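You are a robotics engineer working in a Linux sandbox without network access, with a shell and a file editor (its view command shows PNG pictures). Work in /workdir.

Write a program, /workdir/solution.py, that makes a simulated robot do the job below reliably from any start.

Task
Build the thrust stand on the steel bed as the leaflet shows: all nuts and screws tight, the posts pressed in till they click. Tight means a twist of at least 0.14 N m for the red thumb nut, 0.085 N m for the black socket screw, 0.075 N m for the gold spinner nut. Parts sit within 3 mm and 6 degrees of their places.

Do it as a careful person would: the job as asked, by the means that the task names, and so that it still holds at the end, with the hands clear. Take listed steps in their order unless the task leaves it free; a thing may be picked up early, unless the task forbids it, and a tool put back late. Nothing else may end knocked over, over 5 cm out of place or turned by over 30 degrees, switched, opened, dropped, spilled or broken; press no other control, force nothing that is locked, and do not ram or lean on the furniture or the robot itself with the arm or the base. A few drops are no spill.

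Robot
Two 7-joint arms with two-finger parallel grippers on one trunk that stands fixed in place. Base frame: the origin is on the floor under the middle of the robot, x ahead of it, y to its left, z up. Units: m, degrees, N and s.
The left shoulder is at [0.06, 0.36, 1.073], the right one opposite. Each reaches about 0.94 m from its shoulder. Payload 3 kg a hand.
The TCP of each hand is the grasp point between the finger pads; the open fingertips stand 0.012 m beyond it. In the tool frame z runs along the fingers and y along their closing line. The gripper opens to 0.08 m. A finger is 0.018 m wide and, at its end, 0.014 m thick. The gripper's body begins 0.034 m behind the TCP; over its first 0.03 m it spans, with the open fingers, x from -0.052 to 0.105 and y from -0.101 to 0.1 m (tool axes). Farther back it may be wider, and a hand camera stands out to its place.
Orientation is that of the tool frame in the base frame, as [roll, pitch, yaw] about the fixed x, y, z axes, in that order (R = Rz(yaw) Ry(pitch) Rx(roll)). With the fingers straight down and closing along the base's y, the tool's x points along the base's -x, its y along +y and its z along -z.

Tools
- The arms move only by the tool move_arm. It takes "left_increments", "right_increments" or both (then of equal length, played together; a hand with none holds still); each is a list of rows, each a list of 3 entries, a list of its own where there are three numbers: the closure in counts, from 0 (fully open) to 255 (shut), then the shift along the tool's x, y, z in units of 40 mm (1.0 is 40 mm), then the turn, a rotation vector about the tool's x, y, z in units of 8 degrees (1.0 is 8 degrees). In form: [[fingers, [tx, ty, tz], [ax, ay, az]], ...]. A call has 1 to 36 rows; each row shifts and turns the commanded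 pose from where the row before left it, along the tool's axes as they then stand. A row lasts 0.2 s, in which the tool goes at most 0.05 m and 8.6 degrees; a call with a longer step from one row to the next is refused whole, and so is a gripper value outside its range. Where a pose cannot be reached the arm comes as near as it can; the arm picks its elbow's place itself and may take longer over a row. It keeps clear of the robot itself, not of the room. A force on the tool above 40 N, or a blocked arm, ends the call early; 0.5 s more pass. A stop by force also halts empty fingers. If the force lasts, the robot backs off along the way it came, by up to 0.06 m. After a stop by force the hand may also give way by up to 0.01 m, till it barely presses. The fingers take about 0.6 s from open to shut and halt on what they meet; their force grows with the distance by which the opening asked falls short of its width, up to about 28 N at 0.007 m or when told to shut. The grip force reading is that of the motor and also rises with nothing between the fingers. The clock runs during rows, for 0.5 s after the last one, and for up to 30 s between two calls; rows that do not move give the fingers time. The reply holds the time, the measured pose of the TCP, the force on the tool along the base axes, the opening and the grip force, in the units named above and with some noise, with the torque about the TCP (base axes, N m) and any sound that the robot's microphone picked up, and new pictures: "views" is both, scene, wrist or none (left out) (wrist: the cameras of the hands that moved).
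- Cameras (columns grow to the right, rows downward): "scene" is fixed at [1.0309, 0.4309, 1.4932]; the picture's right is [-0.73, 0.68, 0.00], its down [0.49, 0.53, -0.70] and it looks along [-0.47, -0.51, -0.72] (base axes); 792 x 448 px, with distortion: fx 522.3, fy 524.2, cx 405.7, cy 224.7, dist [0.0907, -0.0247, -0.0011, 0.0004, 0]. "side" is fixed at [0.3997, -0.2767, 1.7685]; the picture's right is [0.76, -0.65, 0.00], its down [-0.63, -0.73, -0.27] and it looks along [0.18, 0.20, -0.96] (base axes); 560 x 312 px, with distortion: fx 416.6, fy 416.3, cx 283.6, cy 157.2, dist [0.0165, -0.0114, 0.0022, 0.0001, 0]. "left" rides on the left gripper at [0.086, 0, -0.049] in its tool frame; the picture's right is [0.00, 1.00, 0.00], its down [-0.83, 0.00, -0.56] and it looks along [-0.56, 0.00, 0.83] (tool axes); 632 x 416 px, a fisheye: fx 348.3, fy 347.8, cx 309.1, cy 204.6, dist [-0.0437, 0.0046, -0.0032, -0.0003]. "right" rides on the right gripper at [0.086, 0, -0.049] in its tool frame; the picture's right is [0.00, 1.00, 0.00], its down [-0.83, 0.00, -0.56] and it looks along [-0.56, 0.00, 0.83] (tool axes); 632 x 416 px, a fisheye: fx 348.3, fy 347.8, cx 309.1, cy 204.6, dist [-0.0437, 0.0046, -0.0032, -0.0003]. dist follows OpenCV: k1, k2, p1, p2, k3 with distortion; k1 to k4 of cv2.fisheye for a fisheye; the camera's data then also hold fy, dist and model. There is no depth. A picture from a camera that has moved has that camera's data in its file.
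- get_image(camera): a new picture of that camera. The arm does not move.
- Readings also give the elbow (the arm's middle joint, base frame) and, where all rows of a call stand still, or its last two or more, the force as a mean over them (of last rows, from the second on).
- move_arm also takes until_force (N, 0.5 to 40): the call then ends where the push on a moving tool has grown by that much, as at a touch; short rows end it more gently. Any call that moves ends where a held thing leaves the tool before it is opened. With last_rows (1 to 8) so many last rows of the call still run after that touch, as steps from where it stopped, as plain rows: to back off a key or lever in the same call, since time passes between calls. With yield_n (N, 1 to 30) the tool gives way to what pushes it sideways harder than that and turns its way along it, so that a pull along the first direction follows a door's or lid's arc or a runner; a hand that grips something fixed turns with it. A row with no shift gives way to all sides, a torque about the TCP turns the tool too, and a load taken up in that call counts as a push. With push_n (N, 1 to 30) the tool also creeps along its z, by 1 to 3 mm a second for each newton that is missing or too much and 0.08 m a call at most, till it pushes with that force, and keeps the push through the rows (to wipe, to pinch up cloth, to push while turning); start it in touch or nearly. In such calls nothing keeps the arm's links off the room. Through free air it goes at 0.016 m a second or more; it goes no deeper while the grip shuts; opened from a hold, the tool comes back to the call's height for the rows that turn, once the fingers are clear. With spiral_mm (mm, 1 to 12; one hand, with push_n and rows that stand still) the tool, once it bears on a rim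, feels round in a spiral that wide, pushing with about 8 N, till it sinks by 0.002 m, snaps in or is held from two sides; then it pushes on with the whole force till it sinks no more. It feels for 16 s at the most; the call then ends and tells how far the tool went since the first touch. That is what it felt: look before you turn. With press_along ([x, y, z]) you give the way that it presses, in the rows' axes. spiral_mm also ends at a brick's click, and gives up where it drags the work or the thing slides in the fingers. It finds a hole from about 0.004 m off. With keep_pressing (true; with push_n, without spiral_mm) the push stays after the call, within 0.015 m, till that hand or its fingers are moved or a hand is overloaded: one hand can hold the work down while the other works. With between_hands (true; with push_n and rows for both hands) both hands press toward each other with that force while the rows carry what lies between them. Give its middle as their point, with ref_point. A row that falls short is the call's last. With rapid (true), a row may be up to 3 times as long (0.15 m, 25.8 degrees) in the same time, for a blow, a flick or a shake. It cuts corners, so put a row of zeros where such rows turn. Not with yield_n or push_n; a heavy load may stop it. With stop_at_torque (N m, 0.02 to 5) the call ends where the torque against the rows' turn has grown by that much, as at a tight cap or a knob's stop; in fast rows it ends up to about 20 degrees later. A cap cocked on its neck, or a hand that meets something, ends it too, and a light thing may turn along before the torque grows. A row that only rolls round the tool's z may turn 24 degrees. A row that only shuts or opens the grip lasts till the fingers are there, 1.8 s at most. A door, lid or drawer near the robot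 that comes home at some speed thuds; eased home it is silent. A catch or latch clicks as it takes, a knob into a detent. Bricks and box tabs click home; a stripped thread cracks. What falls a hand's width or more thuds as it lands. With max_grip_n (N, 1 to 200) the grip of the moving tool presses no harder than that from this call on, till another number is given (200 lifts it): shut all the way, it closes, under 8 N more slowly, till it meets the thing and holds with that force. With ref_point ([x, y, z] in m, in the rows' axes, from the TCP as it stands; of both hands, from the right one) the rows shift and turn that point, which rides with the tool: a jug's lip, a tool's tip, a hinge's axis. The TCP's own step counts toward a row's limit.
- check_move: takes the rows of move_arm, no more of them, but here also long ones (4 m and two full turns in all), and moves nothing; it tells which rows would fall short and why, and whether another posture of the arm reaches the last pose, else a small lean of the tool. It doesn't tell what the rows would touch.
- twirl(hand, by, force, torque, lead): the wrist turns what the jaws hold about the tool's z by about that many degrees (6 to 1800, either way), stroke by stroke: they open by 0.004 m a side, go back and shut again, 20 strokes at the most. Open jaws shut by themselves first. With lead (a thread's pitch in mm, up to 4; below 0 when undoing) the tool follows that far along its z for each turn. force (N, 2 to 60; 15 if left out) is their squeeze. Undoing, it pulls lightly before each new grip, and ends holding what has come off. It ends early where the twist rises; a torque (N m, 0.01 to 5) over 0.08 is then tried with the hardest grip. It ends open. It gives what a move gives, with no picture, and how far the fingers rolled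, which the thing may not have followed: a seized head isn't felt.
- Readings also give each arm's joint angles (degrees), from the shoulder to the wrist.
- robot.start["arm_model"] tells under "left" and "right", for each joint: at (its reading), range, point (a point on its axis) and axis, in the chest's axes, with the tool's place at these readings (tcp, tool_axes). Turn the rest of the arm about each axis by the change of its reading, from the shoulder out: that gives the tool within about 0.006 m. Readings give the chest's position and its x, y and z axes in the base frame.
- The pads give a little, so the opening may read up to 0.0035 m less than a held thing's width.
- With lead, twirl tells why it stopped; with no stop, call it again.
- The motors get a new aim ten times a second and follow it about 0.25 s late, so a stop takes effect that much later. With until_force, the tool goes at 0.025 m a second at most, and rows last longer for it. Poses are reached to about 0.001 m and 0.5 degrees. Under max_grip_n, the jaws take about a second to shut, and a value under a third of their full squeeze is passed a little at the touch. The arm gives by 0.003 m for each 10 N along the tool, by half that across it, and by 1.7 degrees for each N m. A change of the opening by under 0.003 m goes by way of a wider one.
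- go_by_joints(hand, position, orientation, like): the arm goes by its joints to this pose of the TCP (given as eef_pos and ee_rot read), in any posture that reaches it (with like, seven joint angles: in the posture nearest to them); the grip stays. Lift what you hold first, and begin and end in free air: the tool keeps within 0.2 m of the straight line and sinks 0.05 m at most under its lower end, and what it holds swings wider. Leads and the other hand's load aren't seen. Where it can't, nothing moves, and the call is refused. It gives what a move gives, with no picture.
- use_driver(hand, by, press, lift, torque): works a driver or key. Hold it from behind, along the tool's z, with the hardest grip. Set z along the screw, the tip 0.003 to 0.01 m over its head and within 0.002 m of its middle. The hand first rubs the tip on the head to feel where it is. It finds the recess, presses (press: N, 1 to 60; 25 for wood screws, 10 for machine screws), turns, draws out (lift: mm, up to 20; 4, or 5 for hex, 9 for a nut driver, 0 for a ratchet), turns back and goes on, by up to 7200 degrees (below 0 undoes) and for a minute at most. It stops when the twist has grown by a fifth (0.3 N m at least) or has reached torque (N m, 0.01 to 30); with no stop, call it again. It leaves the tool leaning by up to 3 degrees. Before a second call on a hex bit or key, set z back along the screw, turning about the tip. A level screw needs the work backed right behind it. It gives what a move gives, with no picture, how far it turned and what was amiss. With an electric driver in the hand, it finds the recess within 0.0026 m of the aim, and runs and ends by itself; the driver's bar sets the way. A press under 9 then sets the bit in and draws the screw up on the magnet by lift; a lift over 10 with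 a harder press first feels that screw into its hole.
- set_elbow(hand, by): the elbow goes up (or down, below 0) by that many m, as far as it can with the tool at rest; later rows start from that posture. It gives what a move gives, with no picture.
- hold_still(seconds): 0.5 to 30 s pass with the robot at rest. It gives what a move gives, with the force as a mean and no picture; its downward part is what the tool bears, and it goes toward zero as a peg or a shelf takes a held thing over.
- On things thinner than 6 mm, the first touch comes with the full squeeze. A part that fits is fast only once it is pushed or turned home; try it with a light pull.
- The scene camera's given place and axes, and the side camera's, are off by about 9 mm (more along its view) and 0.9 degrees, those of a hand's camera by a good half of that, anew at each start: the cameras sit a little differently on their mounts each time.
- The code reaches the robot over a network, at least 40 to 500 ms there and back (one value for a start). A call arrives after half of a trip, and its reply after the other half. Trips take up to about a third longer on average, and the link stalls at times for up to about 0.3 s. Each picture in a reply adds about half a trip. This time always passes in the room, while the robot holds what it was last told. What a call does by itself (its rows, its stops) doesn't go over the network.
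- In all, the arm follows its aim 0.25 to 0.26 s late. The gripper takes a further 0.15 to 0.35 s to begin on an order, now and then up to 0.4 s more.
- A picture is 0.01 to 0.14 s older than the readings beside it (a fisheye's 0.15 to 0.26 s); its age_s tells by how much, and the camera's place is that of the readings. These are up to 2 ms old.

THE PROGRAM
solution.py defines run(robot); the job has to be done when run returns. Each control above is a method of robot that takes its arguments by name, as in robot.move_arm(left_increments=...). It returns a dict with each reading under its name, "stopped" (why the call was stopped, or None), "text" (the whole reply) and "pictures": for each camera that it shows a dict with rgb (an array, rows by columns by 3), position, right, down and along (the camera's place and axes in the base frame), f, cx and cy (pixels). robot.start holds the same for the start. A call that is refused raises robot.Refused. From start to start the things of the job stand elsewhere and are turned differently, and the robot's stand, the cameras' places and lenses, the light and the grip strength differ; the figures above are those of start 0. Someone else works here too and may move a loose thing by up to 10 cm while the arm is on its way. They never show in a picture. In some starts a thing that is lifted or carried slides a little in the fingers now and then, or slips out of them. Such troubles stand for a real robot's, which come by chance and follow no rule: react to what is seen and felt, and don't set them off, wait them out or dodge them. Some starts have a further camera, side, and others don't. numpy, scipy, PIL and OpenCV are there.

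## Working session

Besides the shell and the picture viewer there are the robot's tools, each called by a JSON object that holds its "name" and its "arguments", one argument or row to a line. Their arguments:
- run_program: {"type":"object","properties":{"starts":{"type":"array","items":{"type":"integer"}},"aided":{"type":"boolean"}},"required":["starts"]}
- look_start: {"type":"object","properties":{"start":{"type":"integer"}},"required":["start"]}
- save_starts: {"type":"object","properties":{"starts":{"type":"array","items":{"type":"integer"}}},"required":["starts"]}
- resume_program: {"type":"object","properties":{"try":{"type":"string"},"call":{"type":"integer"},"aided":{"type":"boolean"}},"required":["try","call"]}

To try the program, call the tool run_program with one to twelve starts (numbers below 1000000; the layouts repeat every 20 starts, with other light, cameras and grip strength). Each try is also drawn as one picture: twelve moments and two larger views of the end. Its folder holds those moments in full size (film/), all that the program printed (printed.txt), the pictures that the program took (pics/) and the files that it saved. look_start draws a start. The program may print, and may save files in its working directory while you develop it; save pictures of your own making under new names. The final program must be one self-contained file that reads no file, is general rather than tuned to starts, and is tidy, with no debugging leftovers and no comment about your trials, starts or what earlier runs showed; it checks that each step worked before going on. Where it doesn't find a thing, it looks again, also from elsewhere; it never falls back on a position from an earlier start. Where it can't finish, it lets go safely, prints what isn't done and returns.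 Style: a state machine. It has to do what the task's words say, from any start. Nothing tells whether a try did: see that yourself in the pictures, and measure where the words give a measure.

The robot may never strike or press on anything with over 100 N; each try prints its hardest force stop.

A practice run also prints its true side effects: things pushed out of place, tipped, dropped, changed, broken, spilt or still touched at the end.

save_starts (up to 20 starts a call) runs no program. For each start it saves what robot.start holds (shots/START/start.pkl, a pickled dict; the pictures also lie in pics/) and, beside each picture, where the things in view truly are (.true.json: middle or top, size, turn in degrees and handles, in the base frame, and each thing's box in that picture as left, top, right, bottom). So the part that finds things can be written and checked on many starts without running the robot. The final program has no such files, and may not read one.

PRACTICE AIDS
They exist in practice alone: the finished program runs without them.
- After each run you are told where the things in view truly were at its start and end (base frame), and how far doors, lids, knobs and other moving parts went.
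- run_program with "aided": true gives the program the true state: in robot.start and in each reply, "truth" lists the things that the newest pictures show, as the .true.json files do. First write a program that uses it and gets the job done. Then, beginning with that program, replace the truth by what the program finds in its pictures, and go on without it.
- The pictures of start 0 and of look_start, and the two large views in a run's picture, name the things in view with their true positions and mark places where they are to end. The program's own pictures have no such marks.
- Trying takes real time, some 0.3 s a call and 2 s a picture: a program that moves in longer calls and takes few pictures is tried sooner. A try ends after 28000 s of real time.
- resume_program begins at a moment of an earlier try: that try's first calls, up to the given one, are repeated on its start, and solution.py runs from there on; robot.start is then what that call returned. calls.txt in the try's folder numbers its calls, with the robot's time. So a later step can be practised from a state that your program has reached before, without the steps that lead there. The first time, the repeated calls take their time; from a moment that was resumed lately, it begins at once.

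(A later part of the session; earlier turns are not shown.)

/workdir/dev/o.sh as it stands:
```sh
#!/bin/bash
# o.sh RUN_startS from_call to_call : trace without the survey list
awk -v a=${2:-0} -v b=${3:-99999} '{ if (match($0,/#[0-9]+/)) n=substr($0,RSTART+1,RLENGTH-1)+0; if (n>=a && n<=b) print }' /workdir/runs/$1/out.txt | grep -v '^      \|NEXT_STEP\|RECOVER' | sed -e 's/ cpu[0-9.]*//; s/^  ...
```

```bash
cd /workdir/dev; echo == 50; ./o.sh 018_start50 136 175 200 | head -50; echo == 40;  ./o.sh 018_start40 60 110 200 | head -40; cat t48.py
```

```text
== 50
#142 in hand 0.87 moved(0.1,0.1,0.3) turned 0.0 thumb err(0.1,-0.6,-0.2) yaw0.0 tl2
#142 t429 CARRY thumb nut sb0.0
!! #143 Dropped the thumb nut has slipped out of the fingers
#144 t433 LOCATE thumb nut sb1.0
#148 candidates 0.87(396.4,84.7,753.7 y-180.0 l180.0) 0.79(396.4,84.7,753.2 y-177.8 l178.1) 0.74(396.3,84.1,739.7 y-0.0 l0.0)
#154 candidates 0.85(396.3,84.7,753.7 y180.0 l180.0) 0.76(396.3,84.6,753.8 y179.4 l179.3) 0.76(396.3,84.6,753.8 y179.5 l179.2)
#154 examine 0.85 (396.3,84.7,753.7 y180.0 l180.0) thumb err(0.3,0.7,-0.3) yaw0.0 tl180
#154 t460 GRIP thumb nut sb1.0
grasp None
#154 t460 STAGE thumb nut sb1.0
grasp None
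grasp None
!! #154 Trouble no hand can get at the thumb nut
#155 t473 LOCATE thumb nut sb3.0
#159 candidates 0.83(396.2,84.6,753.7 y-180.0 l180.0) 0.75(396.2,84.4,753.8 y178.8 l179.3) 0.71(396.1,84.1,739.7 y-0.0 l0.0)
#165 candidates 0.74(396.5,84.5,753.7 y180.0 l180.0) 0.68(396.3,84.3,754.0 y178.9 l178.7) 0.68(396.3,84.3,754.0 y179.3 l178.6)
#165 examine 0.74 (396.5,84.5,753.7 y180.0 l180.0) thumb err(0.5,0.5,-0.3) yaw0.0 tl180
#165 t498 GRIP thumb nut sb3.0
grasp None
#165 t498 STAGE thumb nut sb3.0
grasp None
grasp None
!! #165 Trouble no hand can get at the thumb nut
#166 t510 LOCATE thumb nut sb5.0
#170 candidates 0.86(396.4,84.5,753.7 y-180.0 l180.0) 0.79(396.3,84.4,753.6 y179.4 l177.5) 0.71(396.4,84.1,738.1 y0.1 l2.9)
== 40
#66 in hand 0.88 moved(-0.1,-0.2,0.0) turned 0.4 block err(-0.8,-0.1,0.0) yaw0.2 tl180
#66 t165 CARRY spacer sb1.0
#68 posture [15.0, 62.0, 31.0, 59.0, -30.0, 66.0, -131.0] -> [33.0, 57.0, -0.0, 61.0, 0.0, 62.0, -143.0] got [32.0, 57.0, 1.0, 61.0, -1.0, 62.0, -142.0] 1.8s 1336
#70 in hand 0.90 moved(-0.1,-0.1,-0.3) turned 0.2 block err(-0.2,-0.5,-0.9) yaw-0.0 tl180
#70 settle 0.80 (737.9,-175.3,749.7 y-90.0 l0.0) bed err(-0.1,-0.3,-0.3) yaw-0.0 tl0
#70 settle 0.80 (737.9,-175.3,749.7 y-90.0 l0.0) bed err(-0.1,-0.3,-0.3) yaw-0.0 tl0
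#70 t172 SET_IN spacer sb1.0
#80 t188 CHECK spacer sb1.0
#81 settle 0.82 (738.0,-175.5,749.7 y-90.0 l0.0) bed err(0.0,-0.5,-0.3) yaw0.0 tl0
#81 settle 0.82 (738.0,-175.5,749.7 y-90.0 l0.0) bed err(0.0,-0.5,-0.3) yaw0.0 tl0
#81 holder 0.72 (738.0,-69.8,749.5 y90.3 l0.4) rel (0.0,-0.0,-0.2 y-179.7 l0.4) block err(0.0,-0.8,-0.5) yaw0.3 tl180
#81 t189 GRIP load cell sb0.0
grasp right tool(584.0,-138.4,754.7 y120.6 l0.0) [0. 0. 4.] open40
#83 settle 0.88 (611.2,-184.6,739.7 y-59.4 l0.0) cell err(0.0,-0.6,-0.1) yaw-0.4 tl0
grasp right tool(584.0,-138.6,754.7 y120.6 l0.0) [0. 0. 4.] open40
#93 in hand 0.88 moved(-0.4,0.1,0.5) turned 0.2 cell err(-0.1,-0.2,-0.3) yaw-0.5 tl0
#93 t209 CARRY load cell sb0.0
INJECTED drop of load cell row 6
!! #95 Dropped injected drop of the load cell
#96 t214 LOCATE load cell sb1.0
#100 candidates 0.77(714.3,-175.1,761.7 y-86.6 l90.0) 0.76(692.3,-176.4,761.7 y-86.6 l90.0) 0.76(692.2,-176.3,762.0 y-86.7 l90.3)
#104 candidates 0.85(686.0,-69.4,761.7 y93.4 l90.0) 0.84(692.4,-176.2,761.7 y-86.6 l90.0) 0.83(714.3,-175.0,761.7 y-86.6 l90.0)
#104 examine 0.85 (686.0,-69.4,761.7 y93.4 l90.0) cell err(4.4,-0.1,-0.3) yaw-179.6 tl90
#104 t239 GRIP load cell sb1.0
grasp None
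#104 t239 STAGE load cell sb1.0
grasp None
grasp None
!! #104 Trouble no hand can get at the load cell
#105 t244 LOCATE load cell sb3.0
#109 candidates 0.86(714.2,-175.0,761.7 y-86.5 l90.0) 0.86(685.8,-69.4,761.7 y93.4 l90.0) 0.86(692.2,-176.2,761.7 y-86.6 l90.0)
# replay of a search: run part near-views.. -- close-views..
from lib import *
import sys
class B(Builder):
    def __init__(s): s.step=None; s.seated={}
def builder(v,mat):
    b=B(); b.bench=bench_of(v); b.bench.mat=mat
    c=b.bench.named('load cell')[0]
    if c.pose is not None and c.pose[2,3]>0.755: b.seated['c']=c
    return b
def mat_of(run):
    import re; return eval(re.search(r'mat (\[\[.*\]\])',open('/workdir/runs/%s/out.txt'%run).read())[1])
if __name__=='__main__':
    run,name=sys.argv[1:3]; V=loadp(run); kind=KINDS[name]; ims=[]
    for spec in sys.argv[3:]:
        ns,xy,half=spec.split(':'); views=[byn(V,int(n)) for n in ns.split(',')]; b=builder(views[-1],mat_of(run))
        for t in b.bench.named(name):
            if t.pose is not None and np.hypot(*(t.centre[:2]-np.array(eval(xy))/1e3))<0.04: t.pose=None
        t0=time.time(); F=b.candidates(kind,views,area_round(np.array(eval(xy))/1e3,float(half)/1e3))
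        print(spec,'%.0fs'%(time.time()-t0),*['%.2f%s'%(sc,ps(P)) for sc,P in F[:4]],flush=True)
        ims+=[overlay([(kind.shape,F[0][1])],v,size=300) for v in views[:2]]
    mosaic(ims,4,'a.png')
```

View /workdir/runs/018_start50/film.png

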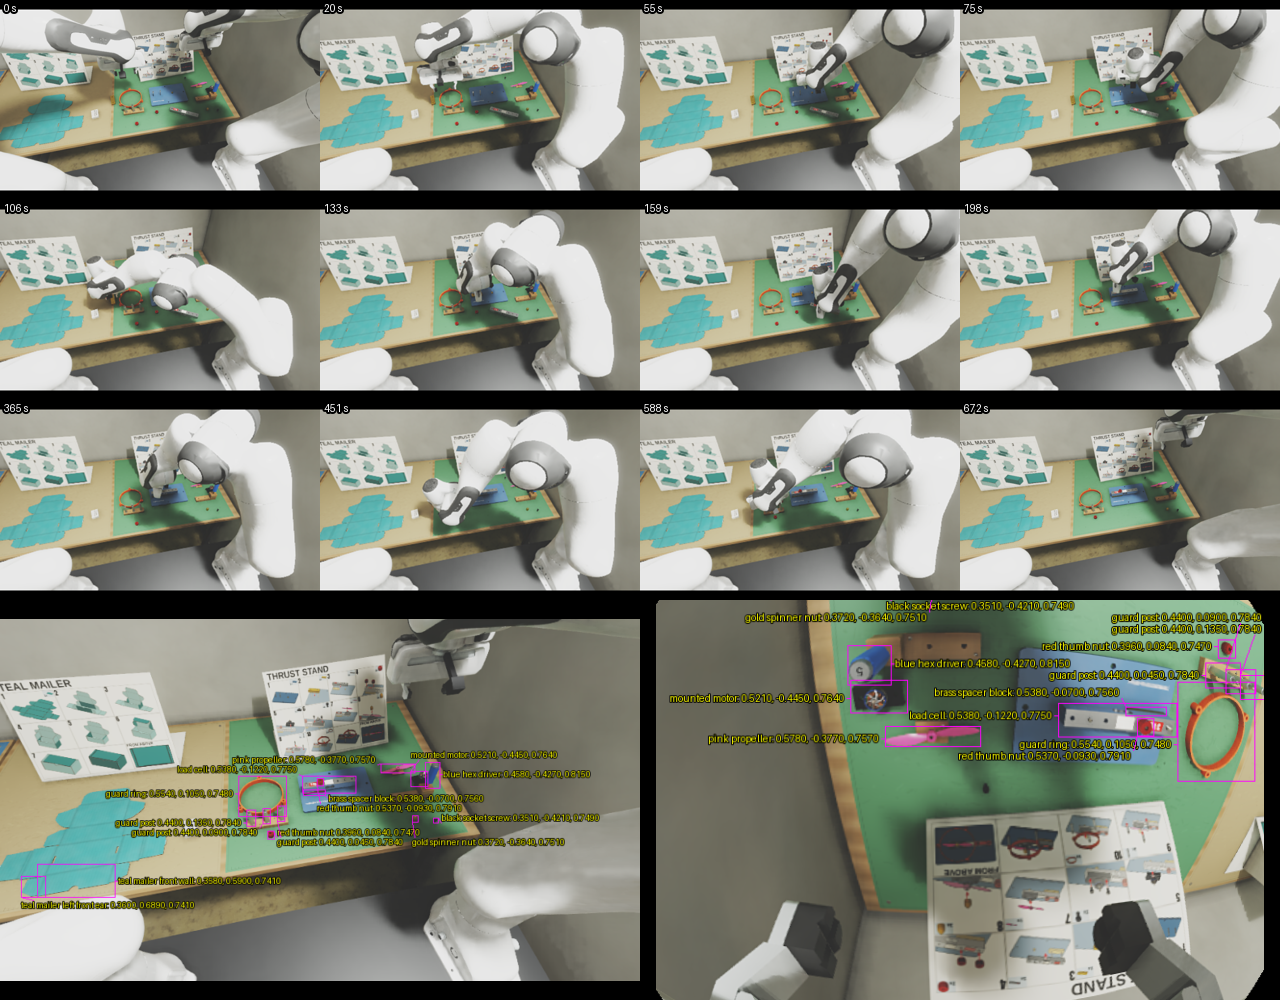

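```bash
cd /workdir/dev; for s in 23 38 29 21 33 36 34 57 45 22; do echo "== $s"; grep -E 'INJECTED|examine|!!' ../runs/018_start$s/out.txt | sed -e 's/^ *//; s/truelean/tl/; s/Trouble //' | grep -v "Dropped injected" | awk '{k=$0; gsub(/#[0-9]+/,"",k); gsub(/[-0-9.]+/,"",k); c[k]++; if (c[k]<=3) print}' | cut -c1-130; done
```

```text
== 23
INJECTED drop of spacer row 1
#53 examine 0.80 (498.7,-119.5,739.8 y79.7 l0.0) block err(0.7,-0.5,-0.2) yaw-0.3 tl0
INJECTED drop of load cell row 7
#103 examine 0.78 (632.0,-133.3,761.8 y91.6 l90.0) cell err(4.7,-0.5,-0.2) yaw179.6 tl90
!! #103 no hand can get at the load cell
#112 examine 0.80 (632.0,-133.1,761.8 y91.6 l90.0) cell err(4.7,-0.3,-0.2) yaw179.6 tl90
!! #112 no hand can get at the load cell
#121 examine 0.81 (632.1,-133.3,761.8 y91.5 l90.0) cell err(4.8,-0.4,-0.2) yaw179.5 tl90
!! #121 no hand can get at the load cell
== 38
INJECTED drop of spacer row 4
#57 examine 0.79 (476.4,-99.9,747.5 y-80.4 l38.6) block err(0.1,-0.3,0.2) yaw-0.4 tl38
INJECTED drop of load cell row 4
#102 examine 0.79 (491.1,-286.7,761.6 y90.0 l90.0) cell err(5.3,-0.2,-0.4) yaw180.0 tl90
!! #102 no hand can get at the load cell
#111 examine 0.84 (491.0,-286.6,761.6 y90.0 l90.0) cell err(5.2,-0.1,-0.4) yaw180.0 tl90
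!! #111 no hand can get at the load cell
#122 examine 0.82 (491.1,-286.7,761.6 y90.0 l90.0) cell err(5.3,-0.2,-0.4) yaw180.0 tl90
!! #122 no hand can get at the load cell
== 29
INJECTED drop of spacer row 10
#56 examine 0.84 (620.8,-70.1,749.1 y89.9 l0.0) block err(-0.2,-0.1,-0.9) yaw-0.1 tl180
INJECTED drop of load cell row 2
#104 examine 0.68 (455.6,-138.0,739.1 y100.6 l0.0) cell err(0.4,-0.6,-0.6) yaw-0.4 tl0
INJECTED drop of load cell row 16
#127 examine 0.73 (499.2,-170.2,749.1 y-154.8 l0.0) cell err(-0.4,-0.4,-0.6) yaw0.2 tl0
INJECTED drop of thumb nut row 7
#171 examine 0.90 (506.5,3.8,739.1 y-0.0 l0.0) thumb err(0.5,-0.2,-0.9) yaw0.0 tl0
INJECTED drop of motor row 6
#302 examine 0.58 (405.7,-282.6,756.5 y145.9 l96.0) motor err(0.1,-0.8,-1.0) yaw-0.1 tl96
!! #311 the fingers met something on their way to the motor
#323 examine 0.65 (405.6,-282.6,756.5 y146.4 l96.0) motor err(-0.2,-0.7,-1.0) yaw0.4 tl96
!! #330 the fingers met something on their way to the motor
#342 examine 0.60 (405.4,-282.5,756.5 y146.4 l96.0) motor err(-0.4,-0.6,-1.0) yaw0.4 tl96
!! #348 the fingers met something on their way to the motor
== 21
!! #52 Dropped the spacer has slipped out of the fingers
#61 examine 0.82 (456.7,52.9,739.6 y96.4 l0.0) block err(-0.3,-0.1,-0.4) yaw-0.6 tl0
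INJECTED drop of motor row 4
#250 examine 0.58 (553.3,-260.4,745.3 y-109.5 l19.8) motor err(-0.4,0.4,-0.1) yaw-0.5 tl20
INJECTED drop of motor row 10
#271 examine 0.56 (606.8,-197.3,767.0 y-55.0 l96.0) motor err(0.2,0.0,-0.5) yaw-0.0 tl96
INJECTED drop of screw row 7
#320 examine 0.72 (786.4,-236.0,741.8 y152.4 l77.1) screw err(0.2,0.0,-0.2) yaw0.0 tl78
INJECTED drop of screw row 12
#342 examine 0.26 (643.5,-145.7,801.6 y180.0 l180.0) screw err(-135.5,85.3,48.6) yaw0.0 tl78
#346 examine 0.26 (652.1,-198.5,752.6 y101.5 l80.4) screw err(-128.3,41.3,10.1) yaw0.0 tl78
!! #383 the screw can't be found
!! #431 the screw can't be found
!! #483 the screw can't be found
== 33
!! #44 Dropped the spacer has slipped out of the fingers
#53 examine 0.84 (541.9,-46.3,749.9 y98.4 l0.0) block err(-0.1,-0.3,-0.1) yaw0.4 tl0
INJECTED drop of motor row 26
#227 examine 0.64 (568.9,-182.1,767.3 y-94.6 l96.0) motor err(0.1,-0.2,-0.2) yaw0.4 tl96
INJECTED drop of motor row 16
#251 examine 0.60 (501.0,-263.0,770.3 y-4.4 l126.8) motor err(0.0,0.1,-0.1) yaw-0.4 tl126
!! #251 no hand can get at the motor
#260 examine 0.60 (501.1,-262.9,770.1 y-4.4 l126.7) motor err(0.1,0.1,-0.2) yaw-0.4 tl126
!! #260 no hand can get at the motor
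!! #271 no hand can get at the motor
== 36
INJECTED drop of motor row 4
#204 examine 0.68 (523.1,-216.6,739.7 y107.7 l0.0) motor err(0.1,0.4,-0.3) yaw-0.3 tl0
INJECTED drop of motor row 2
#225 examine 0.62 (547.3,-204.1,745.0 y89.3 l19.6) motor err(0.2,0.1,-0.3) yaw0.3 tl20
INJECTED drop of screw row 6
#273 examine 0.80 (593.1,-242.6,749.7 y-0.0 l0.0) screw err(0.1,0.4,-0.3) yaw0.0 tl0
INJECTED drop of screw row 3
#298 examine 0.74 (584.5,-220.6,752.7 y-107.2 l81.0) screw err(-0.1,-0.1,0.1) yaw0.0 tl78
INJECTED drop of driver row 6
#371 examine 0.66 (660.2,-310.7,760.8 y159.2 l90.0) driver err(-0.5,-0.9,-0.2) yaw0.2 tl90
!! #371 no hand can get at the driver
#382 examine 0.67 (660.2,-310.9,760.8 y159.3 l90.0) driver err(-0.5,-1.0,-0.2) yaw0.3 tl90
!! #382 no hand can get at the driver
#393 examine 0.66 (660.5,-310.6,760.8 y159.3 l90.0) driver err(-0.2,-0.7,-0.2) yaw0.3 tl90
!! #393 no hand can get at the driver
== 34
!! #244 the screw touched something too early
!! #251 the screw touched something too early
!! #258 the screw touched something too early
INJECTED drop of propeller row 1
#395 examine 0.63 (680.4,-418.3,739.6 y126.1 l0.0) propeller err(-0.6,-0.3,0.1) yaw0.1 tl0
INJECTED drop of spinner nut row 1
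#441 examine 0.63 (709.1,-426.0,739.6 y-0.0 l0.0) spinner err(0.1,0.0,-0.4) yaw0.0 tl0
INJECTED drop of post row 2
#503 examine 0.67 (545.9,-51.8,756.2 y-161.5 l89.8) post err(0.2,0.2,0.4) yaw0.0 tl90
INJECTED drop of post row 15
#528 examine 0.72 (581.5,-305.1,759.9 y133.2 l102.9) post err(0.5,0.1,-0.6) yaw0.0 tl102
!! #546 the post touched something too early
!! #563 no hand can get at the post
#574 examine 0.72 (545.7,-51.7,755.8 y-160.7 l89.7) post err(0.1,0.2,-0.0) yaw0.0 tl90
!! #574 no hand can get at the post
!! #587 no hand can get at the post
== 57
INJECTED drop of propeller row 1
#349 examine 0.66 (627.9,-427.1,752.9 y104.8 l0.0) propeller err(-0.1,-0.1,0.4) yaw-0.2 tl0
#426 examine 0.74 (395.5,76.6,739.9 y-0.0 l0.0) spinner err(-0.5,-0.4,-0.1) yaw0.0 tl0
INJECTED drop of spinner nut row 11
#451 examine 0.55 (539.8,-200.3,758.1 y-80.1 l92.0) spinner err(-0.1,0.5,-0.3) yaw0.0 tl90
!! #451 no hand can get at the spinner nut
#464 examine 0.54 (540.7,-201.3,756.2 y-106.7 l94.0) spinner err(0.8,-0.5,-2.6) yaw0.0 tl90
!! #464 no hand can get at the spinner nut
!! #475 no hand can get at the spinner nut
== 45
!! #315 the screw is not tight yet
!! #343 the screw is not tight yet
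INJECTED drop of propeller row 24
#417 examine 0.70 (588.9,-175.0,808.9 y-89.6 l2.0) propeller err(0.0,-0.0,-0.6) yaw0.4 tl0
#441 examine 0.57 (394.5,77.2,739.4 y0.0 l0.0) spinner err(0.5,-0.8,-0.6) yaw0.0 tl0
INJECTED drop of spinner nut row 8
#466 examine 0.39 (551.2,-93.0,749.4 y-0.0 l0.0) spinner err(1.2,-1.0,-0.6) yaw0.0 tl0
#470 examine 0.19 (599.0,-76.9,791.6 y0.6 l92.0) spinner err(38.0,14.9,30.2) yaw0.0 tl0
INJECTED drop of post row 12
#556 examine 0.71 (462.4,-306.0,748.1 y-177.5 l92.0) post err(0.4,-0.4,-0.3) yaw0.0 tl92
INJECTED drop of post row 9
#579 examine 0.27 (578.6,-133.3,786.7 y83.2 l62.0) post err(82.6,204.0,57.6) yaw0.0 tl92
#585 examine 0.30 (540.3,-53.7,750.7 y82.5 l30.0) post err(47.9,-207.5,-0.4) yaw0.0 tl0
!! #618 the post can't be found
!! #663 the post can't be found
!! #711 the post can't be found
!! #775 no hand can get at the post
!! #841 no hand can get at the post
!! #902 no hand can get at the post
== 22
INJECTED drop of propeller row 9
#362 examine 0.59 (709.8,-284.1,758.3 y-134.2 l180.0) propeller err(-0.2,-0.1,-0.2) yaw-0.2 tl180
!! #362 no hand can get at the propeller
#371 examine 0.58 (709.7,-284.6,758.3 y-134.2 l180.0) propeller err(-0.3,-0.6,-0.2) yaw-0.2 tl180
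!! #371 no hand can get at the propeller
#380 examine 0.55 (709.8,-284.6,758.3 y45.7 l180.0) propeller err(-0.2,-0.6,-0.2) yaw-0.3 tl180
!! #380 no hand can get at the propeller
```

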